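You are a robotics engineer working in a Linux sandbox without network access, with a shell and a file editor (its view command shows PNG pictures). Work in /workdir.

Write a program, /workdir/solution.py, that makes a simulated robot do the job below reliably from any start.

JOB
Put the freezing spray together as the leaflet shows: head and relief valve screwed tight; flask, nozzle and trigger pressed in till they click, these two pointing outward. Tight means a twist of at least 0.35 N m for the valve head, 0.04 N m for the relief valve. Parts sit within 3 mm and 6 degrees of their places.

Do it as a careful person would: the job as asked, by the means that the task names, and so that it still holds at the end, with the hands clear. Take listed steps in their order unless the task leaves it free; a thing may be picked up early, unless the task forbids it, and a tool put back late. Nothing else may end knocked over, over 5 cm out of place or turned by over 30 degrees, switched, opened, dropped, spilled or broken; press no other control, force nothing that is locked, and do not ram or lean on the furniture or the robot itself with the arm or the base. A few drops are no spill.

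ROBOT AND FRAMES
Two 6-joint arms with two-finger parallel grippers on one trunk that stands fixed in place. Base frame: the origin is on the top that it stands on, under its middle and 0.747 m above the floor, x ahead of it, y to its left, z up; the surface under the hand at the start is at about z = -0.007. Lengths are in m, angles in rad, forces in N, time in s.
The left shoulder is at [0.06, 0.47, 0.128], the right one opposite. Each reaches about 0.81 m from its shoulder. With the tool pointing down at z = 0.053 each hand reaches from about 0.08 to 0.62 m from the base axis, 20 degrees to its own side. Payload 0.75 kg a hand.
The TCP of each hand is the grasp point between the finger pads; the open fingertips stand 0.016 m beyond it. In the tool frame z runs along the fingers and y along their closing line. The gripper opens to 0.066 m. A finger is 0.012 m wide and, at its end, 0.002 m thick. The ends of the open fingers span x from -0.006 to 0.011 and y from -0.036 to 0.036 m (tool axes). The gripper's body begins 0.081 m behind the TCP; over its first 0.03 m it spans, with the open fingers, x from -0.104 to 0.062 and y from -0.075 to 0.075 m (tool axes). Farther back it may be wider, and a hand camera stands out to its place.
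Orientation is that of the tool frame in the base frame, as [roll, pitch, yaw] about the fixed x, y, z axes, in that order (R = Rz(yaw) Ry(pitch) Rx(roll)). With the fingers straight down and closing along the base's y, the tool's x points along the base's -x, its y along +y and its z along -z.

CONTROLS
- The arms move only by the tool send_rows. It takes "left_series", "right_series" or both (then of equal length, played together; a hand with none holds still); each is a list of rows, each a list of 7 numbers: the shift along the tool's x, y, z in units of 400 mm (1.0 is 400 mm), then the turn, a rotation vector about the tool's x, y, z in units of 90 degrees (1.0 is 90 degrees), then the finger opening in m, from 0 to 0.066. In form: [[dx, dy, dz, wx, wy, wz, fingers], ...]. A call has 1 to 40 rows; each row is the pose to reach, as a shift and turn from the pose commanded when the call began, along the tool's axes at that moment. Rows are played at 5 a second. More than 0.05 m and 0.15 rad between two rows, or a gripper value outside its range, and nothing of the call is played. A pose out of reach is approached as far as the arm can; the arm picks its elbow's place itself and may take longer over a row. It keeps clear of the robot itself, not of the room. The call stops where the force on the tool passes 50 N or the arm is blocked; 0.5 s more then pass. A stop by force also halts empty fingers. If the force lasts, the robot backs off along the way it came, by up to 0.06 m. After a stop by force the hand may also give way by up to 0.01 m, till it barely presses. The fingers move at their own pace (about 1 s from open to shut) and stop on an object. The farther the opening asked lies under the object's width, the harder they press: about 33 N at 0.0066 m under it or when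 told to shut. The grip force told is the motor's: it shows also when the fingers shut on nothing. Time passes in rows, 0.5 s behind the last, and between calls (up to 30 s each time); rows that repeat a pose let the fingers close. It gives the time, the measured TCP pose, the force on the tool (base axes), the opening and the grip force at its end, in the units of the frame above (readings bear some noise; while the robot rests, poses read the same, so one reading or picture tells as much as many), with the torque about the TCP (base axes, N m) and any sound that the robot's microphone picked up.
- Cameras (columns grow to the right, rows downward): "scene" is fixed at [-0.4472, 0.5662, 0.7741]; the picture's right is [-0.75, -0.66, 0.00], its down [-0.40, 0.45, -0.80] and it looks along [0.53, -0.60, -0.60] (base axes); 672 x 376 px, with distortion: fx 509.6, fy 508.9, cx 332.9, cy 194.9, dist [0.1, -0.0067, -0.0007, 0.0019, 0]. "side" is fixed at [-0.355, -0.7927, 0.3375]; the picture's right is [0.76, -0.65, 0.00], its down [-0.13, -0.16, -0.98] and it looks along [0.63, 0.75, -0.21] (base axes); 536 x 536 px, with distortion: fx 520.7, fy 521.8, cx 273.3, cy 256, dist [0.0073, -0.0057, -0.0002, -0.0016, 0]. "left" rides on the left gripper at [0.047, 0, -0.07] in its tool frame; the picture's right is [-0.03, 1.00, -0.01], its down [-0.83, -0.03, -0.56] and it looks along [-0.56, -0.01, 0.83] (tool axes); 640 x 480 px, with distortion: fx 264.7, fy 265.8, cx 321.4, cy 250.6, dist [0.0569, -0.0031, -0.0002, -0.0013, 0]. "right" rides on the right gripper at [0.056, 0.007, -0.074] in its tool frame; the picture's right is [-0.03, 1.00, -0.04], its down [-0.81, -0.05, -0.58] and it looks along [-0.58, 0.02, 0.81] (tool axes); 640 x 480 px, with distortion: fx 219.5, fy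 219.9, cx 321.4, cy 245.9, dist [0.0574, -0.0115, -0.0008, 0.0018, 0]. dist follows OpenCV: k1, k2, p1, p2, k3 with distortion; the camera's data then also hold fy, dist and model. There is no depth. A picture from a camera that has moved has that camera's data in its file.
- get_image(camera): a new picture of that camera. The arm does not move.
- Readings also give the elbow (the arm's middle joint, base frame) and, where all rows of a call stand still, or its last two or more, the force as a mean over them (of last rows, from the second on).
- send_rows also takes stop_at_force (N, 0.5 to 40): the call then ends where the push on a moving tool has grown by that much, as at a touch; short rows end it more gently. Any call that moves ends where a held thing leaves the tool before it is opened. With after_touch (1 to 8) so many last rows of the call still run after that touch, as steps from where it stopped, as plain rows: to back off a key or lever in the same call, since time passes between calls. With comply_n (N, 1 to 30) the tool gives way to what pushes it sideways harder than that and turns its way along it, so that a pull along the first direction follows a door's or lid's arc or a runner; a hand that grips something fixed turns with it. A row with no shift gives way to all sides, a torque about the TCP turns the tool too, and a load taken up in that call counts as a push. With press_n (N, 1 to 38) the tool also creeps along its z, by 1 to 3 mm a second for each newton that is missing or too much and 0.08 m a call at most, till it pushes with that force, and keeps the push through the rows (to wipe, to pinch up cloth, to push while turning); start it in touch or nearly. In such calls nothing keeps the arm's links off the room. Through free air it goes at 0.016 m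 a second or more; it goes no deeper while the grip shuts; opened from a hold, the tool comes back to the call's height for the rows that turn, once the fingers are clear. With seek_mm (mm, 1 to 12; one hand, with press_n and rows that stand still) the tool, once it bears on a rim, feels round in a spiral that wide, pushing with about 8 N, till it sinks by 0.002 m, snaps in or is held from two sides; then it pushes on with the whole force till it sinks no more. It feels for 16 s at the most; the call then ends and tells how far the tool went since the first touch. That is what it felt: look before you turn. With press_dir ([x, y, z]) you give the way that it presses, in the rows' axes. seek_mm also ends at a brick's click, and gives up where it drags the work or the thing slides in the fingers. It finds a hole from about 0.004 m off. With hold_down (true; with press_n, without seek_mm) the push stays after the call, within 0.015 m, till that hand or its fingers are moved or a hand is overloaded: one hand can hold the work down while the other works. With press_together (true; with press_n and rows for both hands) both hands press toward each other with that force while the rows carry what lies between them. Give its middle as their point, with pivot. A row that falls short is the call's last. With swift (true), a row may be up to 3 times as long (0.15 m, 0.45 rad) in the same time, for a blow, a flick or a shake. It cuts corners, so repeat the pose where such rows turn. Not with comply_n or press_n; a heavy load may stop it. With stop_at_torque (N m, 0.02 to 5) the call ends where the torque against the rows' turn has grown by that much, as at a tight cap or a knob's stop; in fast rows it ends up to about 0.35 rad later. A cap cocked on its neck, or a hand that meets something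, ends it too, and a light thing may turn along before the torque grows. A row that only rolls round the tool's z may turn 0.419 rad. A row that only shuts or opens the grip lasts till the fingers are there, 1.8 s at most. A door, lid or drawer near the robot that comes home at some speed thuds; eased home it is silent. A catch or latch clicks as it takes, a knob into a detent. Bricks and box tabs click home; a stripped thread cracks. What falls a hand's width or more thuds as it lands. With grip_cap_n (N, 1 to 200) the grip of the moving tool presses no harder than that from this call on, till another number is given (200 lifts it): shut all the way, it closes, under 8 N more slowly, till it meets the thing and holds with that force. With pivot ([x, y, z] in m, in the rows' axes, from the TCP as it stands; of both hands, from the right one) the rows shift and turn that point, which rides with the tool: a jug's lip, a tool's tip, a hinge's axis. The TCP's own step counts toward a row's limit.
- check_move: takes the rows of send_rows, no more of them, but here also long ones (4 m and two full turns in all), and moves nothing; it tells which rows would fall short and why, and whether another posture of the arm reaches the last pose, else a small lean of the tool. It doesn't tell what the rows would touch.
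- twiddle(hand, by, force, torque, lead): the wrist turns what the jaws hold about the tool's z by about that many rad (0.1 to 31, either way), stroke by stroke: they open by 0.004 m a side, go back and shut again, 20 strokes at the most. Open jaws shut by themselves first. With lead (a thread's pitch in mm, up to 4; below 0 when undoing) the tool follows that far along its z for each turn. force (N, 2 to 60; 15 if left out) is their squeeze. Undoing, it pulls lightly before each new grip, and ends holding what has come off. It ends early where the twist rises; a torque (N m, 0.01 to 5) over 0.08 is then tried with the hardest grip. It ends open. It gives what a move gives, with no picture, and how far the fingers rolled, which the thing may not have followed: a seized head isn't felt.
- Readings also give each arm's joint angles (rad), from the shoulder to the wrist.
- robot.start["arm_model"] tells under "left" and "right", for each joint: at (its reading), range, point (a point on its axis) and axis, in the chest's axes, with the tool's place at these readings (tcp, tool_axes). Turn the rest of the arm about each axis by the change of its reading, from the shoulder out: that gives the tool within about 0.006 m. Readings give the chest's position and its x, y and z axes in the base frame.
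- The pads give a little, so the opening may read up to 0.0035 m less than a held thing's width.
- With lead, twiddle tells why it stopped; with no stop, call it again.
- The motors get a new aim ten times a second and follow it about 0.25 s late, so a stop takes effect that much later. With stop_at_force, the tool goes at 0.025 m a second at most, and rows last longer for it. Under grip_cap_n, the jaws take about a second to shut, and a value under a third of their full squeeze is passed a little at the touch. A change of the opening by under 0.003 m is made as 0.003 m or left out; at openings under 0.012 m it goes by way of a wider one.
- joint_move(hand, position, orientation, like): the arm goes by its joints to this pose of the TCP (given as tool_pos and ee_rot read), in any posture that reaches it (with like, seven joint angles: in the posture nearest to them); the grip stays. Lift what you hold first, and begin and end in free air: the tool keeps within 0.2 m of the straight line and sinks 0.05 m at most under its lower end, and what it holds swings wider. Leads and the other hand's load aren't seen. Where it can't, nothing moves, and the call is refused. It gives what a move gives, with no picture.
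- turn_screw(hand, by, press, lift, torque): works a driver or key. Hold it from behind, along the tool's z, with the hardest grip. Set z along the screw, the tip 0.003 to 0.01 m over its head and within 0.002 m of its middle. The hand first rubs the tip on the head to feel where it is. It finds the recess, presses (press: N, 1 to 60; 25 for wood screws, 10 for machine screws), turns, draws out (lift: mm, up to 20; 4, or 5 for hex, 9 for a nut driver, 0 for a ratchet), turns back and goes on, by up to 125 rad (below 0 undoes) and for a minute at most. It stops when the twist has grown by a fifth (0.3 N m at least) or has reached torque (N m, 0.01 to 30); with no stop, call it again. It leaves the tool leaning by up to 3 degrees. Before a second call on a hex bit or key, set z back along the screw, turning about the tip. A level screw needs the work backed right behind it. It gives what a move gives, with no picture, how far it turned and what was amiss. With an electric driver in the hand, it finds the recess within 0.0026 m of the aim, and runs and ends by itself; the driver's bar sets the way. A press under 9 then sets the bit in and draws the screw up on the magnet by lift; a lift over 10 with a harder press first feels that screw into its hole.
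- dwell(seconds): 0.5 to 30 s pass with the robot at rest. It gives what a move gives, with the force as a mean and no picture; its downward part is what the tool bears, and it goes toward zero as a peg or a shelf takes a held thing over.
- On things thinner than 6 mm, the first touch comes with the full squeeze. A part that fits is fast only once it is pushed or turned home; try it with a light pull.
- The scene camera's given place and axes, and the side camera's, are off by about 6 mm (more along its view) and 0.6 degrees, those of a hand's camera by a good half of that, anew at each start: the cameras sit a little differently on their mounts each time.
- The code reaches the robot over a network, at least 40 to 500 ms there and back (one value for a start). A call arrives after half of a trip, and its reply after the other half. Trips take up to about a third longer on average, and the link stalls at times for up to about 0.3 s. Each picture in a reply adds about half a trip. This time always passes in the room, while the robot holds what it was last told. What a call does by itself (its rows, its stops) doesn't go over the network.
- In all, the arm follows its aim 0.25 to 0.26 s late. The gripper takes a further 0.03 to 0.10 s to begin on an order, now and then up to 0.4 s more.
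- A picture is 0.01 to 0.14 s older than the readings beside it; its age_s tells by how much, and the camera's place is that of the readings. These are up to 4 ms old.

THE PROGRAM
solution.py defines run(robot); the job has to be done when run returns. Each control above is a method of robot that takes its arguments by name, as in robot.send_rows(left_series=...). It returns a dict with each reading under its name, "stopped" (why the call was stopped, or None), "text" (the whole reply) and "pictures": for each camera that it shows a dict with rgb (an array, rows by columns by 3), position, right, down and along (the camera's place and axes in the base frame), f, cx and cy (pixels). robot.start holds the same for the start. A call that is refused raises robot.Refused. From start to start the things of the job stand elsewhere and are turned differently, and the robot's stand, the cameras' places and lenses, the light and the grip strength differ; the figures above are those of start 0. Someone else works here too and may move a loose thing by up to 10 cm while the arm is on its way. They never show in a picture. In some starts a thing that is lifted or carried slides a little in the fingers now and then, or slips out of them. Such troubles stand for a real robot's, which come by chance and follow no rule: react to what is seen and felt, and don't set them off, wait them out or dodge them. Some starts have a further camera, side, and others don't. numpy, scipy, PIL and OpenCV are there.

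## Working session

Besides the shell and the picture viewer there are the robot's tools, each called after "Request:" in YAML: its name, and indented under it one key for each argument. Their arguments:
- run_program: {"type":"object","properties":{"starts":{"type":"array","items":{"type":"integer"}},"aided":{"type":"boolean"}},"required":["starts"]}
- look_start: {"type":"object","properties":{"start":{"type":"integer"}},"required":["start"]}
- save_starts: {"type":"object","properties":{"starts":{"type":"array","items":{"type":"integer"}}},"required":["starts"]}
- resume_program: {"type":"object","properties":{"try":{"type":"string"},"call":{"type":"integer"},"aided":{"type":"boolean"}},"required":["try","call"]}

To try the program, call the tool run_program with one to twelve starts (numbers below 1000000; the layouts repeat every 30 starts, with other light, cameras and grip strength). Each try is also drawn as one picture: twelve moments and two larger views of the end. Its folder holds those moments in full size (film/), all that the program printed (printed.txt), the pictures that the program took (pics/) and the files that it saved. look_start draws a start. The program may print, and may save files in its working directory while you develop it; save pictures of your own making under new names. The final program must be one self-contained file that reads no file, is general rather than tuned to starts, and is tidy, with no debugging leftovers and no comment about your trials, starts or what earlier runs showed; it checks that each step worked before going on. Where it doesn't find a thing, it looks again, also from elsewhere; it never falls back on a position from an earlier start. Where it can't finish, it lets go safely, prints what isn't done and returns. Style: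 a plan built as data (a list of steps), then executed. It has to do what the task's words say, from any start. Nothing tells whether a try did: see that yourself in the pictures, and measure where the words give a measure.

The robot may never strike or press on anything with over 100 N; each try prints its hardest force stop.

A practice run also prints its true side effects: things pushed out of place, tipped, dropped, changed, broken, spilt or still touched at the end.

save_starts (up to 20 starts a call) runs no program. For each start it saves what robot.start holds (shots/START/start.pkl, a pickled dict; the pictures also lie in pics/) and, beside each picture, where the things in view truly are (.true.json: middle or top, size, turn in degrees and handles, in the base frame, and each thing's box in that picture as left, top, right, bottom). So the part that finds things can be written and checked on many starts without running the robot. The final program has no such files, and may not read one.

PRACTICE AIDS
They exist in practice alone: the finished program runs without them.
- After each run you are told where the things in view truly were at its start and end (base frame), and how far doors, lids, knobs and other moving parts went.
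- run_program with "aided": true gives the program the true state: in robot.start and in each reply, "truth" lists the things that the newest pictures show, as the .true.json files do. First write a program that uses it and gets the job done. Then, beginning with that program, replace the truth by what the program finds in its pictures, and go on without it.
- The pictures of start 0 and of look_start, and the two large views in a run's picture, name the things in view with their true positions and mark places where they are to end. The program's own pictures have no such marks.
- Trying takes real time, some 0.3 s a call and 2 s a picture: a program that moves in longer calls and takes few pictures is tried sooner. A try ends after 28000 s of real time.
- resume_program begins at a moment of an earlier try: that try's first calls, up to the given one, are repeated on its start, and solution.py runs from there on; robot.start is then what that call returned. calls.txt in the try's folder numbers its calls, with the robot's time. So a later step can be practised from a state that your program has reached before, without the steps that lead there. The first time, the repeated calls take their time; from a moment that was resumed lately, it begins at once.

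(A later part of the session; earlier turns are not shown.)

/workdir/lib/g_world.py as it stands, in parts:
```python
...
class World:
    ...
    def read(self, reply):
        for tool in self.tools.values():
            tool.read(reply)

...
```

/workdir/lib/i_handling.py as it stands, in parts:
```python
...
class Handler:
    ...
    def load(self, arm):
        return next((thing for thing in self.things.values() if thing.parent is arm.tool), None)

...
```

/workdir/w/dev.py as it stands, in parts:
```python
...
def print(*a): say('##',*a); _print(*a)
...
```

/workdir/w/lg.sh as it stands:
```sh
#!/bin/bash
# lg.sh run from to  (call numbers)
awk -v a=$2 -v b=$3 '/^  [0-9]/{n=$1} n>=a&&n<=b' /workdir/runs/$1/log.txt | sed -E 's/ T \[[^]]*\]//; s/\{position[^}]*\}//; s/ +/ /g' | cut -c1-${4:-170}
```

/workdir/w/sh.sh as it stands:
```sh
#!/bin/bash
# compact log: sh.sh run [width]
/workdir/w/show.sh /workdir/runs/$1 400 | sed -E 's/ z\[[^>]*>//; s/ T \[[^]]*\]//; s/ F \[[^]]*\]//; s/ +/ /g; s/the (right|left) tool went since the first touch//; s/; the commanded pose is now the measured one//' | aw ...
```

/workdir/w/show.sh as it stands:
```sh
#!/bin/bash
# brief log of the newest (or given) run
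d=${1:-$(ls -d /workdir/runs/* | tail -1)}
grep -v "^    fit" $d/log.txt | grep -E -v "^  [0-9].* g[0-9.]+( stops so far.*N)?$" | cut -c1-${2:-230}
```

```bash
cd /workdir && w/lg.sh 043_start6 634 648 220; cat w/tr.py; export OMP_NUM_THREADS=1; python w/tr.py 043_start6 634 648 foot sleeve head trigger
```

```text
 634 t1183.5 {right: 2, grip_cap_n: 200} [125.4 23.7 128. ] F [3.2, 16.1, 23.7] op49.2 g32.8
turn head 2: 48 hold 3 head[ 0. 0. -0.2]y-79t0 <foot [0.121, 0.029, 0.004] y172.0 t0 z[-0.008, 0.017]>
 635 t1184.8 {right: 2, grip_cap_n: 200} [125.5 23.6 128. ] F [2.8, 16.3, 23.2] op49.2 g32.7
turn head 2: 54 hold 8 head[ 0. 0. -0.2]y-79t0 <foot [0.121, 0.029, 0.004] y170.0 t0 z[-0.009, 0.017]>
 636 t1186.4 {left: 3} [144. 32.4 68.1] F [-1.3, 2.4, 4.1] op49.8 g32.1
 637 t1188.2 {right: 4, grip_cap_n: 200} [125.1 22.8 121.4] F [-1.6, -3.7, -6.5] op65.2 g0.1
true flask[0. 0. 0.3]y-103t0 sleeve[-0.4 0.9 -0.2]y-83t1 ring[ 1. 2.6 -0.4]y-66t0 tube[0.9 0.4 0.9]y-9t0 head[ 0. 0. -0.2]y-79t0 valve[0. 0. 0.8]y10t0 trigger[-0.6 -0.7 0.4]y-2t0 nozzle[-0.9 -0.4 1.2]y-11t3
== 14 finish call 637 real 2522 k 0.958
 638 t1191.1 {right: 9} [124. 15. 188.3] F [1.3, 7.6, -4.0] op65.2 g0.0
 639 t1196.7 {right: 23} [ 173.8 -382.5 213.2] F [7.6, 9.1, 6.7] op65.2 g0.1
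 640 t1198.3 {left: 3} [144.1 32.2 72. ] F [-2.2, 0.7, -1.0] op49.8 g31.8
 641 t1200.0 {left: 4} [144.4 31.8 75.3] F [-0.1, -6.2, -10.4] op65.6 g0.1
 642 t1202.3 {left: 7} [136. 100.5 85. ] F [0.2, -11.0, -14.9] op65.6 g0.1
 643 t1204.7 {left: 7} [127. 149.8 211.8] F [1.3, -4.1, -21.5] op65.6 g0.1
 644 t1208.4 joint_movel {} [176.5 379.1 216.3] F [0.7, -3.1, -9.3] op65.8 g0.0
 645 t1212.2 {right: 14} [114.1 -68.2 200.3] F [-1.3, -19.4, -8.9] op65.2 g0.1
 646 t1213.9 {right: 4} [114.1 -68.2 200.3] F [0.9, 10.0, 4.8] op65.2 g0.1
 fit 647r foot sup0.01 seen0.52 len338 m2.2 [-4.1 -1.4 0.3 -0. 0.1 0.1]
 fit 647r sleeve sup0.00 seen0.38 len187 m0.0 [0. 0. 0. 0. 0. 0.]
 fit 647r head sup0.00 seen0.53 len269 m0.0 [0. 0. 0. 0. 0. 0.]
 fit 647r valve sup0.00 seen1.00 len70 m0.0 [0. 0. 0. 0. 0. 0.]
 fit 647r trigger sup0.00 seen1.00 len295 m0.0 [0. 0. 0. 0. 0. 0.]
 fit 647r nozzle sup0.01 seen0.96 len341 m0.3 [-0.2 -0.4 -0.2 -0. 0. -0. ]
 648 t1218.3 {right: 10} [155. -60.4 202.3] F [-5.5, -19.1, -8.8] op65.2 g0.1
 fit 649r foot sup0.02 seen0.47 len305 m1.2 [-2.3 -0.5 0.3 -0. 0.1 0. ]
 fit 649r sleeve sup0.00 seen0.40 len197 m0.0 [0. 0. 0. 0. 0. 0.]
 fit 649r head sup0.00 seen0.55 len276 m0.0 [0. 0. 0. 0. 0. 0.]
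 fit 649r valve sup0.00 seen1.00 len70 m0.0 [0. 0. 0. 0. 0. 0.]
 fit 649r trigger sup0.00 seen0.90 len249 m0.0 [0. 0. 0. 0. 0. 0.]
 fit 649r nozzle sup0.01 seen0.87 len346 m0.6 [ 0.9 0.4 0.2 -0. 0. 0. ]
# tr.py run from to names... : truth trace
import pickle,sys,numpy as np
NAMES=dict(foot='spray foot',flask='spray flask',sleeve='insulating sleeve',ring='seal ring',tube='dip tube',head='valve head',valve='relief valve',nozzle='spray nozzle',trigger='spray trigger',stand='spray parts stand')
L=pickle.load(open(f'/workdir/runs/{sys.argv[1]}/log.pkl','rb')); last=None
for i in range(int(sys.argv[2]),min(int(sys.argv[3]),len(L))):
    r=L[i]; T={t['name']:t for t in r.get('truth',[])}
    s=' '.join(f"{n}{[round(c*1000) for c in T[NAMES[n]]['centre']]}y{T[NAMES[n]].get('yaw')}t{T[NAMES[n]].get('tilt')}" for n in sys.argv[4:] if NAMES[n] in T)
    if s and s!=last: print(i,r.get('time'),r['call'][:4],s)
    last=s or last
634 1183.5 send foot[121, 29, 4]y172.0t0 sleeve[120, 29, 52]y-17.0t1 head[121, 29, 128]y-10.0t0 trigger[90, 35, 128]y-12.0t0
635 1184.8 send foot[121, 29, 4]y170.0t0 sleeve[120, 29, 52]y-17.0t1 head[121, 29, 128]y-12.0t0 trigger[90, 36, 128]y-14.0t0
636 1186.4 send foot[121, 29, 5]y170.0t0 sleeve[120, 29, 53]y-17.0t1 head[121, 29, 129]y-13.0t0 trigger[90, 36, 129]y-15.0t0
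637 1188.2 send foot[121, 29, 5]y169.0t0 sleeve[120, 29, 54]y-17.0t1 head[121, 29, 129]y-13.0t0 trigger[90, 36, 129]y-15.0t0
640 1198.3 send foot[121, 28, 5]y170.0t0 sleeve[121, 28, 57]y-17.0t1 head[121, 28, 129]y-13.0t0 trigger[90, 36, 129]y-14.0t0
641 1200.0 send foot[121, 28, 5]y170.0t0 sleeve[121, 27, 54]y-16.0t0 head[121, 28, 129]y-12.0t0 trigger[91, 35, 129]y-14.0t0
642 1202.3 send foot[104, 68, 7]y145.0t2 sleeve[106, 67, 56]y-46.0t2 head[108, 65, 131]y-37.0t2 trigger[83, 84, 132]y-39.0t2
643 1204.7 send foot[79, 157, 119]y133.0t38 sleeve[88, 127, 157]y-63.0t38 head[102, 84, 216]y-48.0t38 trigger[85, 103, 235]y-50.0t38
644 1208.4 join foot[257, 193, 39]y27.0t99 sleeve[283, 140, 28]y-149.0t99 head[309, 83, 19]y-154.0t99 trigger[337, 97, 15]y-153.0t99
645 1212.2 send foot[263, 196, 39]y28.0t99 sleeve[288, 142, 28]y-148.0t99 head[313, 84, 19]y-153.0t99 trigger[340, 98, 10]y-153.0t99
646 1213.9 send foot[262, 196, 39]y28.0t99 sleeve[287, 141, 28]y-148.0t99 head[313, 84, 19]y-153.0t99 trigger[340, 98, 10]y-153.0t99
```

```bash
cd /workdir && grep -n "left:" runs/043_start6/log.txt | awk -F: '$1>0' | sed -E 's/ T \[[^]]*\]//; s/ +/ /g' | tail -24 | cut -c1-150; cat w/off.py; cat w/pv.py; ls runs/043_start6/film
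```

```text
421: 314 t555.7 {left: 4} [123.8 39.6 145.2] F [-0.3, 8.6, -6.6] op65.2 g0.1
422: 315 t557.9 {left: 6} [123.8 40.9 180.5] F [0.1, 2.1, -9.0] op65.2 g0.1
423: 316 t561.7 {left: 14} [108.7 130.5 192.6] F [3.4, -16.7, 6.6] op65.2 g0.0
424: 317 t563.4 {left: 4} [108.6 130.4 192.4] F [1.1, -8.7, 3.9] op65.2 g0.0
431: 319 t568.4 {left: 14} [177.4 380. 217.3] F [6.9, -7.8, 7.1] op65.2 g0.1
432: 320 t570.2 {left: 4} [177.3 380. 217.1] F [2.8, -4.5, 8.5] op65.2 g0.0
434: 322 t576.2 {left: 7} [132.6 109.1 73. ] F [-3.7, 6.7, 11.3] op65.2 g0.1
440: 324 t579.0 {left: 3} [135.4 92.7 73. ] F [-4.2, 9.0, 5.4] op65.2 g0.1
441: 325 t580.4 {left: 2} [137.2 93.2 73.1] F [1.2, 3.6, -6.8] op65.2 g0.0
447: 327 t584.1 {left: 8} [143.7 38. 69.9] F [-2.8, 11.4, 5.9] op65.2 g0.1
448: 328 t585.5 {left: 2} [144.5 38.2 69.6] F [-1.8, 4.1, 2.0] op65.2 g0.1
449: 329 t586.8 {left: 2} [145.9 38.5 68.9] F [-0.9, 6.0, -2.0] op65.2 g0.1
450: 330 t588.6 {left: 4} [145.7 38.5 68.5] F [-2.8, 5.0, 0.9] op50.0 g33.1
451: 331 t590.2 {left: 3} [145.5 38.3 65.8] F [0.5, 8.7, 9.3] op50.0 g33.2
566: 398 t731.5 {left: 3} [144.1 34.6 64.8] F [-2.3, 6.6, 8.0] op50.0 g31.9
576: 404 t740.1 {left: 3} [143.3 34.7 63.2] F [-4.0, 11.3, 7.1] op49.8 g32.7
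739: 497 t941.0 {left: 3} [143.7 32.7 68.2] F [-1.3, 4.3, 2.7] op49.8 g32.7
747: 502 t948.1 {left: 3} [143.7 32.7 68.5] F [-0.2, 4.2, 2.6] op49.8 g32.2
931: 626 t1172.5 {left: 3} [143.7 32.6 67. ] F [-0.8, -1.0, 3.3] op49.8 g31.4
949: 636 t1186.4 {left: 3} [144. 32.4 68.1] F [-1.3, 2.4, 4.1] op49.8 g32.1
955: 640 t1198.3 {left: 3} [144.1 32.2 72. ] F [-2.2, 0.7, -1.0] op49.8 g31.8
956: 641 t1200.0 {left: 4} [144.4 31.8 75.3] F [-0.1, -6.2, -10.4] op65.6 g0.1
957: 642 t1202.3 {left: 7} [136. 100.5 85. ] F [0.2, -11.0, -14.9] op65.6 g0.1
958: 643 t1204.7 {left: 7} [127. 149.8 211.8] F [1.3, -4.1, -21.5] op65.6 g0.1
# offline job from a checkpoint: exec this, then j=job_at(run,step,call)
import os; os.makedirs('/tmp/off',exist_ok=True); os.chdir('/tmp/off')
exec(open('/workdir/w/ld.py').read()); _tile,_tpose=tile,tpose
exec(open('/workdir/w/dev.py').read()); print=_print
class Fake:
    Refused=KeyError
def job_at(run,step,call=None):
    j=restore(Fake(),run,step); L=pickle.load(open(f'/workdir/runs/{run}/log.pkl','rb')); j.L=L
    if call: j.reply=L[call]; j.world.read(j.reply)
    return j
# pv.py run cols crop(1/0) n...   pictures by log index
exec(open('/workdir/w/ld.py').read())
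L,_,_=load('/workdir/runs/'+sys.argv[1]); cols=int(sys.argv[2]); crop=float(sys.argv[3]); tl=[]
for n in sys.argv[4:]:
    if ':' in n: r,n=n.split(':'); L=load('/workdir/runs/'+r)[0]
    im=cv2.imread(list(L[int(n)]['pictures'].values())[-1]['file'])[::-1,::-1]; w,h=int(320*crop),int(240*crop); cy=min(280,480-h)
    im=cv2.resize((255*(im[cy-h:cy+h,320-w:320+w]/255)**.75).astype(np.uint8),(400,300),interpolation=cv2.INTER_AREA if crop>.75 else cv2.INTER_CUBIC); cv2.putText(im,n,(5,18),0,.55,(0,255,255),1); tl.append(im)
sheet(tl,cols)
00_0s.png
01_36s.png
02_107s.png
03_151s.png
04_212s.png
05_294s.png
06_454s.png
07_627s.png
08_815s.png
09_959s.png
10_1121s.png
11_1281s.png
```

```bash
cd /workdir && export OMP_NUM_THREADS=1; w/lg.sh 043_start6 596 612 150 | grep -v -E "fit [0-9]+r (foot|sleeve|flask|valve|trigger)"; python w/tr.py 043_start6 596 613 head nozzle | tail -9
```

```text
 596 t1109.1 {right: 2} [138.6 22.4 190.4] F [-0.7, -8.8, -11.5] op4.2 g32.6
 597 t1110.5 {right: 2} [138. 22.6 190.4] F [-2.0, -10.1, -7.3] op4.2 g33.1
 598 t1111.9 {right: 2} [137.9 22.2 190.3] F [-1.7, -12.1, -9.2] op4.2 g33.2
 599 t1113.3 {right: 2} [138.8 21.9 190.2] F [-0.5, -2.4, -1.9] op4.2 g33.0
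 600 t1114.6 {right: 2} [138.3 21.6 185.8] F [5.2, 31.0, 9.0] op4.2 g33.1
 601 t1115.9 {right: 2} [138.4 21.5 184. ] F [3.8, 30.5, 9.2] op4.2 g32.6
 602 t1117.3 {right: 2} [138.1 22.2 181.7] F [3.0, 22.4, 17.5] op4.2 g33.0
 603 t1118.6 {right: 2} [138.2 22.2 181.7] F [1.3, 10.0, 11.7] op4.2 g33.3
 604 t1119.9 {right: 2} [138.2 22.2 181.6] F [1.0, 13.9, 16.2] op4.2 g33.1
 605 t1121.3 {right: 2} [138.3 22.3 181.3] F [2.1, 19.9, 21.7] op4.2 g33.0
sink left 5.2 False
 606 t1133.7 {press_n: 8, seek_mm: 3, right: 3} [138. 23.1 175.4] F [2.0, 17.3, 11.3] op4.4 g33.1 the right tool went since the first touch: [-0.0001,
 607 t1134.9 joint_mover {} [138. 23.1 175.4] F [3.5, 21.6, 9.3] op4.4 g32.7
 608 t1136.5 {right: 3} [137.9 23. 175.4] F [3.6, 28.0, 7.4] op4.4 g32.9
 609 t1138.2 {right: 4} [137.9 23.7 175.6] F [3.0, 21.4, 7.3] op21.4 g0.1
 610 t1140.2 {right: 5} [137.9 22.5 202.8] F [-4.0, -24.9, -10.7] op21.4 g0.0
 611 t1144.8 {right: 18} [113.3 -65.3 203.4] F [2.3, 20.4, 6.5] op21.4 g0.1
 612 t1146.5 {right: 4} [113.2 -65. 203. ] F [0.8, 14.0, 6.4] op66.0 g0.0
 fit 613r head sup0.75 seen0.52 len264 m0.9 [-0.1 0.1 0. 0.2 -0.2 0. ]
 fit 613r nozzle sup0.83 seen0.91 len317 m2.3 [-0.1 0.7 0.7 -0.3 0.1 1.4]
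seen nozzle[-0.1 0.3 0.7]t0 / nozzle[-0.4 -1.3 0.2]y-11t4 
true nozzle[-0.4 -1.3 0.2]y-11t4
== 13 snug call 613 real 2424 k 0.957
598 1111.9 send head[120, 29, 129]y-9.0t0 nozzle[163, 22, 176]y-9.0t1
599 1113.3 send head[120, 29, 129]y-9.0t0 nozzle[164, 22, 176]y-9.0t1
600 1114.6 send head[120, 29, 129]y-9.0t0 nozzle[164, 22, 172]y-9.0t1
601 1115.9 send head[120, 29, 129]y-9.0t0 nozzle[164, 22, 170]y-9.0t1
602 1117.3 send head[120, 29, 129]y-9.0t0 nozzle[163, 23, 168]y-9.0t1
603 1118.6 send head[120, 29, 129]y-8.0t0 nozzle[163, 23, 168]y-9.0t1
604 1119.9 send head[120, 29, 129]y-8.0t0 nozzle[163, 23, 168]y-8.0t1
605 1121.3 send head[120, 29, 129]y-8.0t0 nozzle[163, 23, 167]y-8.0t1
606 1133.7 send head[120, 29, 129]y2.0t0 nozzle[163, 24, 162]y-9.0t4
```

```bash
cd /workdir && w/sh.sh 043_start29 150 | sed -n '/== 10 face/,$p' | head -60
```

```text
== 10 face call 549 real 1896 k 0.980
search head 1 True [130.3 -14.1 108.2] -31 <head [0.13, -0.018, 0.13] y-32.0 t0
5 3 
search head 1 True [130.7 -16.7 109.5] -170 <head [0.13, -0.02, 0.131] y-171.0 t0
== 11 mount trigger call 578 real 2046 k 0.980
in hand trigger swing -5 [-0.4 1.5 -1.9] [ 3.4 -2. ] op -0.5
sink left 10.4 False
 609 t933.9 {press_n: 8, seek_mm: 3, right: 3} [146.7 -17.6 167.9] op13.0 g32.8 : [-0.0011, 0.0032, -0.0076] stopped in row 3 (right hand): it sank an
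sink left 1.8 False
seen trigger[-0.1 -2.9 1.3]t1 / trigger[ 2.5 -0.7 -2.4]y-7t6 
## Setback (press the trigger on, pointing outward): the trigger has not gone home
== None recover call 643 real 2419 k 0.980
== 11 mount trigger call 646 real 2433 k 0.980
in hand trigger swing 102 [ 0.6 -0.2 -2.5] [ 7.2 -0.2] op -0.5
sink left 11.6 False
 677 t1041.8 {press_n: 8, seek_mm: 3, right: 3} [147.6 -23.1 177.5] op13.0 g32.3 : [0.0006, 0.0, -0.0008]
## Setback (press the trigger on, pointing outward): the trigger caught on its way in
== None recover call 678 real 2645 k 0.980
== 11 mount trigger call 681 real 2656 k 0.980
sink left 27.7 False
 708 t1097.7 {press_n: 8, seek_mm: 3, right: 3} [145.3 -25. 193.8] op13.0 g32.6 : [0.0, -0.001, -0.0004]
## Setback (press the trigger on, pointing outward): the trigger caught on its way in
== None recover call 709 real 2794 k 0.980
== 11 mount trigger call 712 real 2803 k 0.980
sink left 30.6 False
 739 t1151.7 {press_n: 8, seek_mm: 3, right: 3} [143. -24.4 196.1] op13.0 g33.1 : [-0.0002, -0.001, -0.0005]
## Setback (press the trigger on, pointing outward): the trigger caught on its way in
== None recover call 740 real 2949 k 0.980
== None give_up call 743 real 2962 k 0.980
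sink left 29.0 False
 749 t1165.6 {right: 4} [142.9 -21.6 188.5] op29.9 g0.1 heard: thud
## Not done: press the trigger on, pointing outward; press the nozzle on, pointing outward; check that the valve head is still tight; clear the hands 
## 757 calls, 3013 s, cpu 110 s
```

```bash
cd /workdir && for r in runs/0*; do [ -f $r/log.txt ] && awk -v r=$(basename $r) '/^== /{s=$3" "$4} /^sink left/ && s ~ /nozzle|trigger|valve/ {printf "%s %s %s %s\n", r, s, $3, $4} /seek_mm/ && s ~ /nozzle|trigger|valve/ {match($0,/first touch: \[[^]]*\]/); printf "     seek %s %s\n", substr($0,RSTART+12,RLENGTH-12), ($0 ~ /snap/ ? "snap":"")}' $r/log.txt; done | awk '/^ +seek/{printf " |%s",$0; next}{printf "\n%s",$0}' | sed -E 's/ +/ /g'
```

```text
038_start0 screw valve -1.4 False
038_start0 mount trigger 1.9 False
038_start0 mount nozzle 9.5 False | seek [-0.0021, 0.0021, -0.0051] 
042_start1 screw valve 5.8 False | seek [-0.0015, -0.0004, -0.0057] 
042_start1 mount trigger 2.0 False | seek [0.0003, 0.0003, -0.0011] snap
042_start1 mount nozzle 5.8 False | seek [-0.0004, 0.0001, -0.0066] snap
043_start22 screw valve 1.2 False
043_start28 screw valve -0.4 False
043_start28 mount trigger 0.9 True
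043_start29 screw valve -1.9 False
043_start29 mount trigger 10.4 False | seek [-0.0011, 0.0032, -0.0076] 
043_start29 mount trigger 1.8 False
043_start29 mount trigger 11.6 False | seek [0.0006, 0.0, -0.0008] 
043_start29 mount trigger 27.7 False | seek [0.0, -0.001, -0.0004] 
043_start29 mount trigger 30.6 False | seek [-0.0002, -0.001, -0.0005] 
043_start6 screw valve 5.5 False | seek [-0.0024, 0.0004, -0.0087] 
043_start6 mount trigger 1.1 False
043_start6 mount trigger 1.0 False
043_start6 mount nozzle 5.2 False | seek [-0.0001, 0.0009, -0.0057] snap
```

```bash
cd /workdir && export OMP_NUM_THREADS=1; w/lg.sh 043_start29 590 616 150 | grep -v -E "fit [0-9]+r (foot|sleeve|flask|valve)" | sed -E 's/ F \[[^]]*\]//'; python w/tr.py 043_start29 578 644 head trigger | awk 'NR<6||NR%2==0' | cut -c1-100
```

```text
 590 t896.9 {right: 6} [ 175.6 -258.8 93.9] op13.0 g32.9
 fit 591r trigger sup0.79 seen0.97 len330 m2.6 [ 0.2 0.9 0.7 3.6 0.3 -0.9]
in hand trigger swing -5 [-0.4 1.5 -1.9] [ 3.4 -2. ] op -0.5
 592 t902.5 {right: 22} [182. -75.7 191.3] op13.0 g32.6
 fit 593r trigger sup0.76 seen0.97 len331 m1.0 [-0. 0.2 0.5 -0.2 0.1 -0.2]
 fit 593r head sup0.93 seen0.54 len287 m1.8 [-0.6 -0.1 -0.1 0.1 -0.6 -0.2]
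 594 t906.4 {right: 11} [147.9 -22. 207.4] op13.0 g32.6
 595 t907.9 {right: 4} [147.8 -20.7 184. ] op13.0 g33.0
 fit 596r trigger sup0.73 seen0.96 len336 m1.4 [ 0.4 0.3 0.7 0.4 -0.6 -0.2]
 fit 596r head sup0.88 seen0.41 len190 m1.7 [-0.3 -0.3 -0.2 0.4 -0.2 0.1]
 597 t910.0 {right: 2} [147.2 -22.3 179. ] op13.0 g32.8
 598 t911.1 {right: 2} [147.6 -21.5 178.8] op13.0 g32.9
 599 t912.2 {right: 2} [146.9 -21.5 178.8] op13.0 g33.1
 600 t913.3 {right: 2} [146.9 -21.8 178.8] op13.0 g33.0
 601 t914.4 {right: 2} [147. -21.5 178.8] op13.0 g32.5
 602 t915.5 {right: 2} [147.1 -20.8 178.8] op13.0 g32.8
 603 t916.8 {right: 2} [148.2 -21.1 179. ] op13.0 g32.8
 604 t917.9 {right: 2} [146.9 -22.2 178.9] op13.0 g32.8
 605 t919.1 {right: 2} [147.4 -20.6 175.7] op13.0 g32.9
 606 t920.2 {right: 2} [147.4 -20.6 175.7] op13.0 g33.2
 607 t921.3 {right: 2} [147.7 -20.6 175.6] op13.0 g33.0
 608 t922.4 {right: 2} [147.6 -21.1 175.6] op13.0 g33.1
sink left 10.4 False
 609 t933.9 {press_n: 8, seek_mm: 3, right: 3} [146.7 -17.6 167.9] op13.0 g32.8 the right tool went since the first touch: [-0.0011,
 610 t934.9 joint_mover {} [146.8 -18.3 170. ] op13.0 g32.8
 611 t936.2 {right: 3} [147.2 -18.5 170. ] op13.0 g32.7
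 612 t937.5 {right: 3} [147.2 -18.6 170. ] op13.0 g33.1
 613 t938.8 {right: 3} [147.5 -19.2 170.3] op13.0 g32.8
 614 t940.1 {right: 3} [147.5 -19.3 170. ] op13.0 g32.6
 615 t941.4 {right: 3} [148. -19.2 170.3] op13.0 g33.5
 616 t942.9 {right: 4} [147.5 -19.4 170.1] op29.9 g0.1
578 None get_ head[130, -20, 131]y-171.0t0 trigger[171, -273, 36]y84.0t0
579 884.7 send head[130, -21, 131]y-170.0t0 trigger[171, -273, 36]y84.0t0
588 894.5 send head[130, -21, 131]y-170.0t0 trigger[168, -271, 37]y74.0t1
590 896.9 send head[130, -21, 131]y-170.0t0 trigger[168, -273, 59]y75.0t1
592 902.5 send head[130, -21, 131]y-170.0t0 trigger[196, -70, 156]y-175.0t2
594 906.4 send head[130, -21, 131]y-170.0t0 trigger[162, -16, 172]y-175.0t3
597 910.0 send head[130, -21, 131]y-170.0t0 trigger[161, -16, 144]y-174.0t2
600 913.3 send head[130, -21, 131]y-170.0t0 trigger[160, -16, 144]y-174.0t2
602 915.5 send head[130, -21, 131]y-170.0t0 trigger[161, -15, 144]y-174.0t2
604 917.9 send head[130, -21, 131]y-170.0t0 trigger[160, -16, 144]y-174.0t2
607 921.3 send head[131, -20, 131]y-170.0t0 trigger[161, -14, 141]y-174.0t3
609 933.9 send head[129, -21, 131]y-155.0t1 trigger[160, -11, 133]y-174.0t2
611 936.2 send head[130, -21, 133]y-156.0t0 trigger[161, -12, 135]y-174.0t3
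614 940.1 send head[130, -21, 133]y-158.0t0 trigger[161, -13, 135]y-174.0t3
616 942.9 send head[130, -22, 134]y-158.0t0 trigger[159, -14, 134]y-175.0t6
629 959.5 send head[130, -22, 134]y-159.0t0 trigger[159, -14, 134]y-176.0t6
632 962.9 send head[131, -21, 134]y-158.0t0 trigger[162, -14, 134]y-176.0t0
635 966.7 send head[131, -21, 134]y-157.0t0 trigger[162, -12, 134]y-176.0t4
637 969.3 send head[131, -23, 133]y-157.0t1 trigger[162, -14, 134]y-176.0t5
639 972.2 send head[131, -22, 134]y-160.0t0 trigger[159, -13, 134]y-167.0t6
```

```bash
cd /workdir && export OMP_NUM_THREADS=1; python w/tr.py 043_start29 604 618 foot flask sleeve head | cut -c1-150; python w/tr.py 043_start6 604 611 foot flask sleeve head | cut -c1-150; w/sh.sh 043_start29 200 | sed -n '/== 8 /,/== 10 /p'
```

```text
604 917.9 send foot[131, -21, 3]y160.0t0 flask[130, -21, 62]y-49.0t0 sleeve[130, -21, 50]y180.0t1 head[130, -21, 131]y-170.0t0
605 919.1 send foot[131, -21, 3]y160.0t0 flask[130, -21, 62]y-49.0t0 sleeve[130, -21, 50]y180.0t1 head[130, -20, 131]y-170.0t0
607 921.3 send foot[131, -21, 3]y160.0t0 flask[130, -21, 62]y-48.0t0 sleeve[130, -21, 50]y180.0t1 head[131, -20, 131]y-170.0t0
608 922.4 send foot[131, -21, 3]y160.0t0 flask[130, -21, 62]y-48.0t0 sleeve[130, -21, 50]y180.0t1 head[131, -21, 131]y-170.0t0
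609 933.9 send foot[130, -21, 4]y160.0t0 flask[130, -21, 62]y-45.0t1 sleeve[130, -22, 51]y180.0t0 head[129, -21, 131]y-155.0t1
610 934.9 join foot[130, -21, 6]y160.0t0 flask[130, -21, 65]y-45.0t0 sleeve[130, -22, 55]y180.0t0 head[129, -21, 133]y-155.0t0
611 936.2 send foot[131, -21, 6]y160.0t0 flask[130, -21, 65]y-46.0t0 sleeve[130, -22, 56]y180.0t0 head[130, -21, 133]y-156.0t0
613 938.8 send foot[130, -21, 6]y160.0t0 flask[130, -21, 65]y-47.0t0 sleeve[130, -22, 56]y180.0t0 head[130, -22, 133]y-157.0t0
614 940.1 send foot[130, -21, 6]y160.0t0 flask[130, -21, 65]y-47.0t0 sleeve[130, -22, 56]y180.0t0 head[130, -21, 133]y-158.0t0
615 941.4 send foot[130, -21, 6]y160.0t0 flask[130, -21, 65]y-48.0t0 sleeve[130, -22, 56]y180.0t0 head[130, -21, 134]y-158.0t0
616 942.9 send foot[130, -21, 6]y160.0t0 flask[130, -22, 65]y-47.0t0 sleeve[130, -22, 56]y180.0t0 head[130, -22, 134]y-158.0t0
617 944.6 send foot[130, -21, 6]y160.0t0 flask[130, -22, 65]y-48.0t0 sleeve[130, -22, 56]y180.0t0 head[130, -22, 134]y-158.0t0
604 1119.9 send foot[120, 29, 5]y173.0t0 flask[120, 29, 62]y70.0t0 sleeve[120, 28, 54]y-17.0t0 head[120, 29, 129]y-8.0t0
606 1133.7 send foot[120, 29, 5]y174.0t0 flask[120, 29, 62]y71.0t0 sleeve[120, 28, 54]y-17.0t0 head[120, 29, 129]y2.0t0
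== 8 screw head call 385 real 765 k 0.978
4 7 8 8 6 11 4 8 12 11 29 22 -7 37 43 69 
== 9 screw valve call 455 real 1248 k 0.978
in hand valve swing 0 [ 0.6 -0.1 0.2] [-0.1 -0.2] op -0.0
sink left -1.9 False
5 5 
 499 t734.8 {right: 8, grip_cap_n: 24} [134.5 -20.2 177.3] op16.2 g21.7 heard: pop
0 3 1 6 8 3 6 1 6 5 3 10 15 -5 17 
== 10 face call 549 real 1896 k 0.980
```

```bash
cd /workdir && export OMP_NUM_THREADS=1; python - <<'E'
import pickle,numpy as np
for run,rng in (('043_start29',range(607,613)),('043_start6',list(range(604,609))),):
    L=pickle.load(open(f'runs/{run}/log.pkl','rb'))
    if run.endswith('t6'):
        i=[i for i,r in enumerate(L) if 'seek_mm' in r['kw']][0]; rng=list(range(i-1,i+3))+rng
    for i in rng:
        r=L[i]
        if 'time' in r: print(i,r['call'],'seek' if 'seek_mm' in r['kw'] else '',r['left_tool_pos'],r['left_ft_force'],r['text'].split('\n')[-1][-120:] if 'seek_mm' in r['kw'] else '')
E
```

```text
607 send_rows  [0.1463, -0.0201, 0.0754] [-1.6, 6.6, 7.6] 
608 send_rows  [0.1463, -0.0201, 0.0754] [-1.7, 8.2, 6.8] 
609 send_rows seek [0.1463, -0.0206, 0.0762] [-0.8, 1.3, 0.5] ed in row 3 (right hand): it sank and bears again, or is held from two sides; the commanded pose is now the measured one
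610 joint_move  [0.1462, -0.0209, 0.0804] [-0.8, 6.0, 4.1] 
611 send_rows  [0.1462, -0.0209, 0.0808] [-1.4, 4.4, 2.3] 
612 send_rows  [0.1462, -0.0209, 0.0808] [-1.2, 2.6, 2.2] 
439 send_rows  [0.1437, 0.0328, 0.0686] [-1.5, 6.9, 12.6] 
440 send_rows seek [0.144, 0.0331, 0.0663] [-0.6, 2.3, 6.8] ed in row 3 (right hand): it sank and bears again, or is held from two sides; the commanded pose is now the measured one
441 joint_move  [0.1439, 0.0327, 0.0685] [-1.3, 3.3, 1.0] 
442 send_rows  [0.1439, 0.0326, 0.0686] [0.7, 3.8, 1.5] 
604 send_rows  [0.1436, 0.0324, 0.0689] [-0.1, 2.5, 0.8] 
605 send_rows  [0.1436, 0.0324, 0.0689] [-0.4, 3.6, 1.1] 
606 send_rows seek [0.1438, 0.0324, 0.0691] [-0.1, -0.9, 5.0] ed in row 3 (right hand): it sank and bears again, or is held from two sides; the commanded pose is now the measured one
607 joint_move  [0.1438, 0.0324, 0.0691] [-0.3, -1.8, 3.7] 
608 send_rows  [0.1438, 0.0324, 0.0691] [-1.4, -1.6, 3.4] 
```

```bash
cd /workdir && export OMP_NUM_THREADS=1; cat > w/fz.py <<'E'
import pickle,sys,re,numpy as np
for run in sys.argv[1:]:
    L=pickle.load(open(f'/workdir/runs/{run}/log.pkl','rb'))
    st={int(m[2]):m[1] for m in re.finditer(r'== (\d+) .*?call (\d+)',open(f'/workdir/runs/{run}/log.txt').read())}
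    out=[];last=None;on=False
    for i,r in enumerate(L):
        if i in st and int(st[i])>=7: on=True; out.append(f'|{st[i]}|')
        T={t['name']:t for t in r.get('truth',[])}
        if on and 'spray flask' in T:
            z=round(T['spray flask']['centre'][2]*1000)
            if last is None or abs(z-last)>=1: out.append(f'{z}'); last=z
    print(run,' '.join(out))
E
python w/fz.py 043_start29 043_start6 043_start22 043_start28 038_start0
```

```text
043_start29 |7| 64 |8| 62 61 64 62 64 62 61 63 64 62 61 63 62 60 63 |9| 64 60 61 62 61 62 61 62 61 62 61 62 61 62 61 62 61 |10| 62 63 65 62 |11| 65 |11| 64 65 |11| 64 65 64 |11| 65 64 65
043_start6 |7| 62 |8| 60 61 60 61 62 61 60 61 60 61 60 62 61 60 59 |9| 62 61 62 61 62 61 62 61 62 61 62 61 62 61 62 |10| |11| |12| |13| 61 |14| 62 64 163 30 29 |14| |14| |14|
043_start22 |7| 63 |8| 61 62 61 60 |9| 61 60 63 61 60 61 60 63 61 62 |9| 61 62 61 62 61 62 61 62 61 60 |10| 61 62 63 61 |11| |11| |11| |11| 62 63
043_start28 |7| 63 |8| 61 63 62 61 60 |9| 62 61 62 |9| 63 62 63 |9| 62 |10| 63 |11| |12| |12| |12| |12|
038_start0 |7| 65 |8| 64 65 61 62 65 64 63 64 65 64 65 63 65 64 65 64 65 64 65 63 65 66 64 65 66 64 65 64 65 64 65 66 64 65 66 64 65 66 65 66 64 65 66 64 65 66 64 65 66 65 66 64 66 65 66 64 65 66 64 65 66 64 65 67 66 65 64 |8| 65 64 65 64 65 64 65 64 65 |9| 64 65 |10| 64 65 63 64 65 64 65 64 65 64 65 64 65 64 63 65 64 65 64 65 64 65 64 65 64 65 64 65 64 65 |11| 64 |12| 65 |13| |14|
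```

```bash
cd /workdir && w/sh.sh 043_start22 140 | sed -n '/== 3 /,$p' | grep -v -E "^== None|^true" | head -70
```

```text
== 3 mount sleeve call 94 real 305 k 0.974
in hand sleeve swing 0 [ 0. -0. 0.] [0.6 0. ] op -0.9
sink left 80.4 False
## Setback (slide the sleeve over the flask): the sleeve caught on its way in
== 3 mount sleeve call 140 real 360 k 0.975
## Setback (slide the sleeve over the flask): the spray is not where it was
search foot 1 False [121.9 -4.2 0.1] 0 <foot [0.119, -0.006, 0.006] y-77.0 t0
== 3 mount sleeve call 147 real 371 k 0.975
search foot 4 True [123.2 -4.9 -4.9] 0 <foot [0.119, -0.006, 0.006] y-77.0 t0
sink left -1.0 False
seen sleeve[-0.3 0. -0.8]t0 / sleeve[-0.7 -1.2 -0.5]y116t0 
== 4 mount ring call 192 real 448 k 0.975
ring est [111.8 -70.9 6.4] [-4.5 4.8] true [114. -70. 7.8] [0. 0.]
in hand ring swing 46 [ 6.5 2.3 20.5] [-29. -2.8] op -7.3
## Setback (lay the seal ring round the neck): the ring does not show in the fingers
search ring 1 False [ 8.3 2.2 35.2] 179 <ring [0.233, -0.079, 0.011] yNone tNone z0.012>
== 4 mount ring call 221 real 493 k 0.974
ring est [116.3 -68.3 8.5] [-2.4 1. ] true [116. -67. 7.8] [-3.8 -1.5]
in hand ring swing 58 [ 1. -0.2 -1.8] [-46.2 6.2] op -7.3
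ring est [ 0.4 -2.4 130.1] [ 0. -0.1] true [ 2. -3. 128.8] [ 5. -34.]
ring est [ 0.1 -0. 130.7] [ -1.6 -18. ] true [ 1. -1. 128.8] [ 7. -27.4]
seen ring[ 0.8 0.4 12.8]t27 / ring[ 1.7 1.5 23.1]y105t0 
seen ring[-0.3 0.7 1.1]t2 / ring[-1.2 0.7 -0.9]y105t0 
seen ring[-0.8 1.1 0.6]t4 / ring[-1.2 0.7 -0.9]y105t0 
== 5 mount tube call 348 real 759 k 0.974
in hand tube swing -0 [ 0.1 -0. 0.6] [-11.5 0.1] op -1.3
sink left -0.3 False
seen tube[ 0.1 -0.1 0.2]t0 / tube[ 0.3 -1. 0.5]y134t0 
== 6 mount head call 400 real 830 k 0.974
in hand head swing 46 [ 0.5 -0.2 -0. ] [0.4 0.6] op -0.3
sink left -1.8 False
seen head[-0.5 0.1 6.1]t1 / head[0. 0. 5.3]y55t0 
== 7 steady call 440 real 888 k 0.974
== 8 screw head call 458 real 913 k 0.975
2 5 5 6 9 6 7 6 9 7 8 7 21 20 -1 22 24 23 28 30 41 67 
== 9 screw valve call 548 real 1432 k 0.974
in hand valve swing -15 [ 0. 0.3 -0.4] [1. 0.8] op -1.1
sink left 1.2 False
2 4 7 3 5 7 3 4 2 4 3 6 8 
## Setback (screw the relief valve on tight): the fingers missed the valve
== 9 screw valve call 639 real 2020 k 0.975
12 2 -1 2 2 22 6 17 
== 10 face call 677 real 2363 k 0.975
search head 1 True [123.3 -10.7 107.2] 103 <head [0.12, -0.012, 0.129] y103.0 t0
57 
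search head 1 True [121.3 -13.7 108.1] 12 <head [0.119, -0.015, 0.129] y12.0 t0
== 11 mount trigger call 696 real 2463 k 0.975
## Setback (press the trigger on, pointing outward): the fingers missed the trigger
== 11 mount trigger call 712 real 2513 k 0.975
search nozzle 1 False [ 147.9 -180.2 24.3] -107 <nozzle [0.149, -0.213, 0.007] y-49.0 t90
## Setback (press the trigger on, pointing outward): the fingers missed the trigger
== 11 mount trigger call 729 real 2562 k 0.975
search nozzle 1 False [ 148. -180.4 24.3] -107 <nozzle [0.151, -0.216, 0.007] y-48.0 t90
## Setback (press the trigger on, pointing outward): the fingers missed the trigger
== 11 mount trigger call 744 real 2605 k 0.975
search nozzle 1 False [ 148. -180.4 24.3] -107 <nozzle [0.154, -0.219, 0.007] y-48.0 t90
## Setback (press the trigger on, pointing outward): the fingers missed the trigger
## Not done: press the trigger on, pointing outward; press the nozzle on, pointing outward; check that the valve head is still tight; clear 
## 767 calls, 2669 s, cpu 119 s
```

```bash
cd /workdir && export OMP_NUM_THREADS=1; w/lg.sh 043_start22 697 712 150 | grep -v -E "fit [0-9]+r (foot|sleeve|flask|valve)" | sed -E 's/ g[0-9.]+//'; python w/tr.py 043_start22 696 730 stand trigger nozzle | cut -c1-130
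```

```text
 697 t1110.0 {right: 3} [114.8 -9.3 202.7] F [-1.7, -12.0, -4.5] op66.0
 698 t1112.8 {right: 10} [ 219.8 -221.7 143.1] F [5.8, 12.9, 2.2] op66.0
 fit 699r stand sup0.93 seen0.77 len1058 m1.2 [-0.1 -0.5 0.1 -0.2 -0.1 0. ]
 fit 699r nozzle sup0.89 seen0.92 len391 m0.7 [-1. -0.2 0.2 -0.2 -0.2 0.5]
 fit 699r trigger sup0.94 seen1.00 len222 m1.0 [-2.1 -0.4 0.4 0.1 -0.1 -0.2]
 700 t1115.1 {right: 4} [ 219.1 -222.6 104.4] F [2.1, 1.2, 8.6] op29.1
 fit 701r trigger sup0.95 seen1.00 len287 m1.3 [-0.4 0. 0.5 0.1 -0.3 -0.1]
 702 t1117.0 {right: 3} [ 217.5 -223. 96.2] F [2.9, 0.6, 7.5] op29.1
 703 t1118.8 {right: 5} [ 217.2 -223.3 73.8] F [1.4, 1.4, 7.8] op29.1
 fit 704r trigger sup0.92 seen1.00 len379 m1.3 [-0.1 -0.3 0.6 0.1 -0.2 -0.2]
 705 t1120.5 {right: 2} [ 217. -223.5 70.7] F [-3.8, -5.1, 2.9] op29.1
 706 t1121.7 {right: 2} [ 217.8 -222.6 71.3] F [6.0, 10.9, -0.8] op29.1
 707 t1123.2 {right: 4} [ 218.3 -222.3 71.3] F [0.7, 3.2, 0.0] op19.2
 708 t1124.8 {right: 4} [ 218.7 -222.4 71.3] F [-1.1, 2.1, 1.9] op29.1
true trigger[ 71.9 -231.6 -92.5]y40t0
## Setback (press the trigger on, pointing outward): the fingers missed the trigger
== None recover call 708 real 2501 k 0.975
 709 t1125.8 joint_mover {} [ 218.7 -222.4 71.3] F [0.4, 1.3, -0.7] op29.1
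 710 t1127.4 {right: 4, grip_cap_n: 200} [ 218.7 -222.4 71.3] F [-1.2, 0.8, 0.4] op29.1
 711 t1129.2 {right: 5} [ 219.2 -223. 99.4] F [-1.1, 0.7, -9.3] op29.1
 712 t1131.2 {right: 6} [ 221.1 -222.7 166.3] F [-1.0, 0.4, -9.4] op29.1
== 11 mount trigger call 712 real 2513 k 0.975
696 None get_ stand[214, -154, 44]y-128.0t0 trigger[209, -239, 36]y48.0t0 nozzle[137, -209, 40]y-106.0t0
703 1118.8 send stand[214, -154, 44]y-128.0t0 trigger[209, -240, 36]y48.0t0 nozzle[141, -210, 41]y-88.0t20
704 None get_ stand[214, -154, 44]y-128.0t0 trigger[209, -239, 36]y48.0t0 nozzle[148, -207, 8]y-52.0t101
705 1120.5 send stand[214, -154, 44]y-128.0t0 trigger[209, -240, 36]y48.0t0 nozzle[146, -209, 7]y-51.0t90
707 1123.2 send stand[215, -157, 44]y-126.0t0 trigger[212, -242, 36]y51.0t0 nozzle[149, -213, 7]y-49.0t90
708 1124.8 send stand[215, -157, 44]y-126.0t0 trigger[212, -242, 36]y52.0t0 nozzle[149, -213, 7]y-49.0t90
724 1146.6 send stand[217, -159, 44]y-126.0t0 trigger[215, -244, 36]y53.0t0 nozzle[151, -216, 7]y-48.0t90
725 1148.2 send stand[217, -159, 44]y-126.0t0 trigger[215, -244, 36]y54.0t0 nozzle[151, -216, 7]y-48.0t90
```

```bash
cd /workdir && export OMP_NUM_THREADS=1; w/sh.sh 043_start28 140 | grep -v -E "^== None|^true|^ring est" | head -70
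```

```text
== 0 survey call 0 real 0 k 0.970
## Setback (find the parts): a move was refused: row 1 steps farther than a row can; nothing moved
search foot 1 False [0. 0. 0.] 0 <foot [0.152, -0.028, 0.007] y59.0 t0
search ring 1 False [0. 0. 0.] 0 <ring [0.093, 0.152, 0.012] yNone tNone z0.014>
search valve 1 False [0. 0. 0.] 0 <valve [0.079, 0.206, 0.017] y-152.0 t0
search stand 1 False [0. 0. 0.] 0 <stand [0.067, 0.224, 0.044] y85.0 t0
search head 1 False [0. 0. 0.] 0 <head [0.111, -0.189, 0.018] y86.0 t0
search tube 1 False [0. 0. 0.] 0 <tube [0.025, 0.18, 0.056] y-165.0 t0
search nozzle 1 False [0. 0. 0.] 0 <nozzle [0.107, 0.299, 0.041] y85.0 t0
search trigger 1 False [0. 0. 0.] 0 <trigger [0.031, 0.281, 0.036] y-88.0 t4
search sleeve 1 False [0. 0. 0.] 0 <sleeve [0.082, -0.304, 0.03] y88.0 t0
search flask 1 False [0. 0. 0.] 0 <flask [0.042, -0.16, 0.055] y99.0 t0
== 0 survey call 7 real 11 k 0.970
== 1 set_foot call 28 real 190 k 0.934
in hand foot swing -0 [ 2.2 18. 2.2] [3.5 0.3] op -1.9
sink left 0.3 False
seen 
== 2 mount flask call 54 real 234 k 0.940
in hand flask swing 0 [ 0.2 -0. -0.6] [0.6 0.1] op -0.6
sink left 0.9 False
 92 t152.1 {right: 3} [117.1 11.8 116.4] op31.1 g30.9 heard: snap
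seen flask[-0. -0. 0.]t0 / flask[0. 0. 0.5]y44t0 
== 3 mount sleeve call 98 real 289 k 0.942
in hand sleeve swing -0 [-0.1 -0.1 -0.5] [0.6 0.2] op -1.0
sink left -1.0 False
seen sleeve[-0. -0. -1.]t0 / sleeve[-1. 0.2 0.2]y-11t0 
== 4 mount ring call 152 real 349 k 0.942
in hand ring swing -101 [ 0. 0.2 -0.2] [-9.3 0.2] op -8.4
seen ring[ 0.6 0.1 11.6]t32 / ring[ 0.3 2. 21.1]y-99t0 
seen ring[-0.1 -1. 0.3]t3 / ring[-2.1 -0.7 -0.9]y-99t0 
seen ring[-0.6 -0. 0. ]t3 / ring[-2. 0.3 -0.9]y-99t0 
== 5 mount tube call 245 real 520 k 0.941
in hand tube swing 0 [-0.6 0. -0.2] [-11.4 -0.3] op -1.3
sink left -0.4 False
seen tube[-0.2 0. 0.2]t0 / tube[0. 0. 0.7]y97t0 
== 6 mount head call 298 real 588 k 0.941
in hand head swing -0 [ 0.2 0. -0.2] [ 0.1 -0.2] op -0.5
sink left -1.0 False
seen head[-0.2 0.3 6.4]t0 / head[0. 0. 6.3]y44t0 
== 7 steady call 336 real 643 k 0.942
== 8 screw head call 351 real 664 k 0.942
8 10 7 7 11 11 4 8 8 8 9 5 9 11 53 -4 29 54 
== 9 screw valve call 434 real 1139 k 0.942
in hand valve swing -60 [ 0.8 -0.1 -0.5] [ 0. -0.2] op -0.1
sink left -0.4 False
4 3 8 6 5 1 5 0 6 3 3 1 4 8 
 509 t793.1 {left: 8, grip_cap_n: 24} [105.2 16.7 166.7] op0.0 g2.5 stopped in row 8 (left hand): the held thing left the tool
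## Setback (screw the relief valve on tight): stopped in row 8 (left hand): the held thing left the tool
== 9 screw valve call 513 real 1596 k 0.942
20 
## Setback (screw the relief valve on tight): the fingers missed the valve
== 9 screw valve call 535 real 1712 k 0.942
29 0 28 
== 10 face call 560 real 1829 k 0.942
search head 1 True [125.6 12.6 105.5] 167 <head [0.118, 0.016, 0.128] y168.0 t0
== 11 mount trigger call 563 real 1839 k 0.942
in hand trigger swing 3 [ 0.9 0. -0. ] [ 0.4 -0.3] op -0.8
 588 t912.3 {left: 2} [130. 12.9 161.5] op12.2 g31.0 heard: snap
sink left 0.9 True
seen trigger[-0.1 -0.1 -0.1]t0 / trigger[-0.1 -0.4 0.1]y-0t0 
== 12 mount nozzle call 594 real 1962 k 0.942
## Setback (press the nozzle on, pointing outward): the fingers missed the nozzle
== 12 mount nozzle call 609 real 2006 k 0.942
search nozzle 1 True [112.5 269.8 23.2] 99 <nozzle [0.101, 0.3, 0.041] y99.0 t0
## Setback (press the nozzle on, pointing outward): the fingers missed the nozzle
== 12 mount nozzle call 626 real 2051 k 0.942
search nozzle 1 False [112.7 269.5 23.7] 99 <nozzle [0.094, 0.301, 0.037] y112.0 t11
## Setback (press the nozzle on, pointing outward): the nozzle is not where it was
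search nozzle 1 False [112.7 269.5 28.7] 99 <nozzle [0.094, 0.301, 0.037] y112.0 t11
== 12 mount nozzle call 632 real 2069 k 0.942
```

```bash
cd /workdir && export OMP_NUM_THREADS=1; w/lg.sh 043_start28 595 606 150 | grep -v -E "fit [0-9]+l (foot|sleeve|flask|valve)" | sed -E 's/ g[0-9.]+//'; python w/tr.py 043_start28 594 630 stand nozzle | cut -c1-130; python w/pv.py 043_start22 3 0.5 699 701 704 043_start28:597 599 602
```

```text
 595 t927.1 {left: 10} [103.8 270.6 132.1] F [0.8, -13.3, 4.0] op65.9
 fit 596l stand sup0.92 seen0.84 len985 m0.8 [ 0.7 0.4 -0.2 -0. -0.1 -0.2]
 fit 596l nozzle sup0.73 seen1.00 len363 m0.4 [ 0.3 0. 0.2 -0.1 -0. 0. ]
 597 t929.2 {left: 4} [105. 271.1 91.2] F [-0.9, -1.1, 6.6] op20.7
 fit 598l nozzle sup0.77 seen1.00 len458 m0.3 [ 0.1 -0.1 -0. -0. -0.1 -0.1]
 599 t930.8 {left: 3} [105.2 271.1 83.3] F [-1.5, -0.4, 8.2] op20.7
 600 t931.9 {left: 2} [104.9 269.8 83.7] F [3.0, -11.3, -0.2] op20.7
 601 t933.6 {left: 5} [105.2 270.6 61. ] F [-0.3, 1.0, 7.3] op20.7
 fit 602l nozzle sup0.82 seen1.00 len583 m0.5 [ 0.1 0.1 0.3 0.1 -0. -0. ]
 603 t935.0 {left: 2} [105.5 268.9 58.9] F [0.7, -0.2, 7.4] op20.7
 604 t936.5 {left: 4} [105.9 269. 58.8] F [0.4, -8.5, 1.8] op11.5
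 605 t938.8 {left: 4} [106.1 269.2 59. ] F [-0.6, -5.3, 1.6] op21.5
true nozzle[ 51.1 -249. -117.9]y-69t0
## Setback (press the nozzle on, pointing outward): the fingers missed the nozzle
== None recover call 605 real 1995 k 0.942
 606 t939.6 joint_movel {} [106.1 269.2 59. ] F [0.6, -4.9, 1.0] op21.5
594 None get_ stand[67, 225, 44]y84.0t0 nozzle[108, 300, 41]y85.0t0
604 936.5 send stand[67, 225, 44]y84.0t0 nozzle[101, 300, 41]y99.0t1
605 938.8 send stand[67, 225, 44]y84.0t0 nozzle[101, 300, 41]y99.0t0
621 959.2 send stand[67, 225, 44]y84.0t0 nozzle[95, 299, 39]y113.0t4
622 961.5 send stand[67, 225, 44]y84.0t0 nozzle[94, 301, 37]y112.0t11Traceback (most recent call last):
  File "/workdir/w/pv.py", line 6, in <module>
    im=cv2.imread(list(L[int(n)]['pictures'].values())[-1]['file'])[::-1,::-1]; w,h=int(320*crop),int(240*crop); cy=min(280,480-h)
                  ~~~~~~~~~~~~~~~~~~~~~~~~~~~~~~~~~~~~^^^^
IndexError: list index out of range
```

```bash
cd /workdir && export OMP_NUM_THREADS=1; python w/pv.py 043_start22 3 0.5 699 701 704 043_start28:596 598 602
```

```text
(no output)
```

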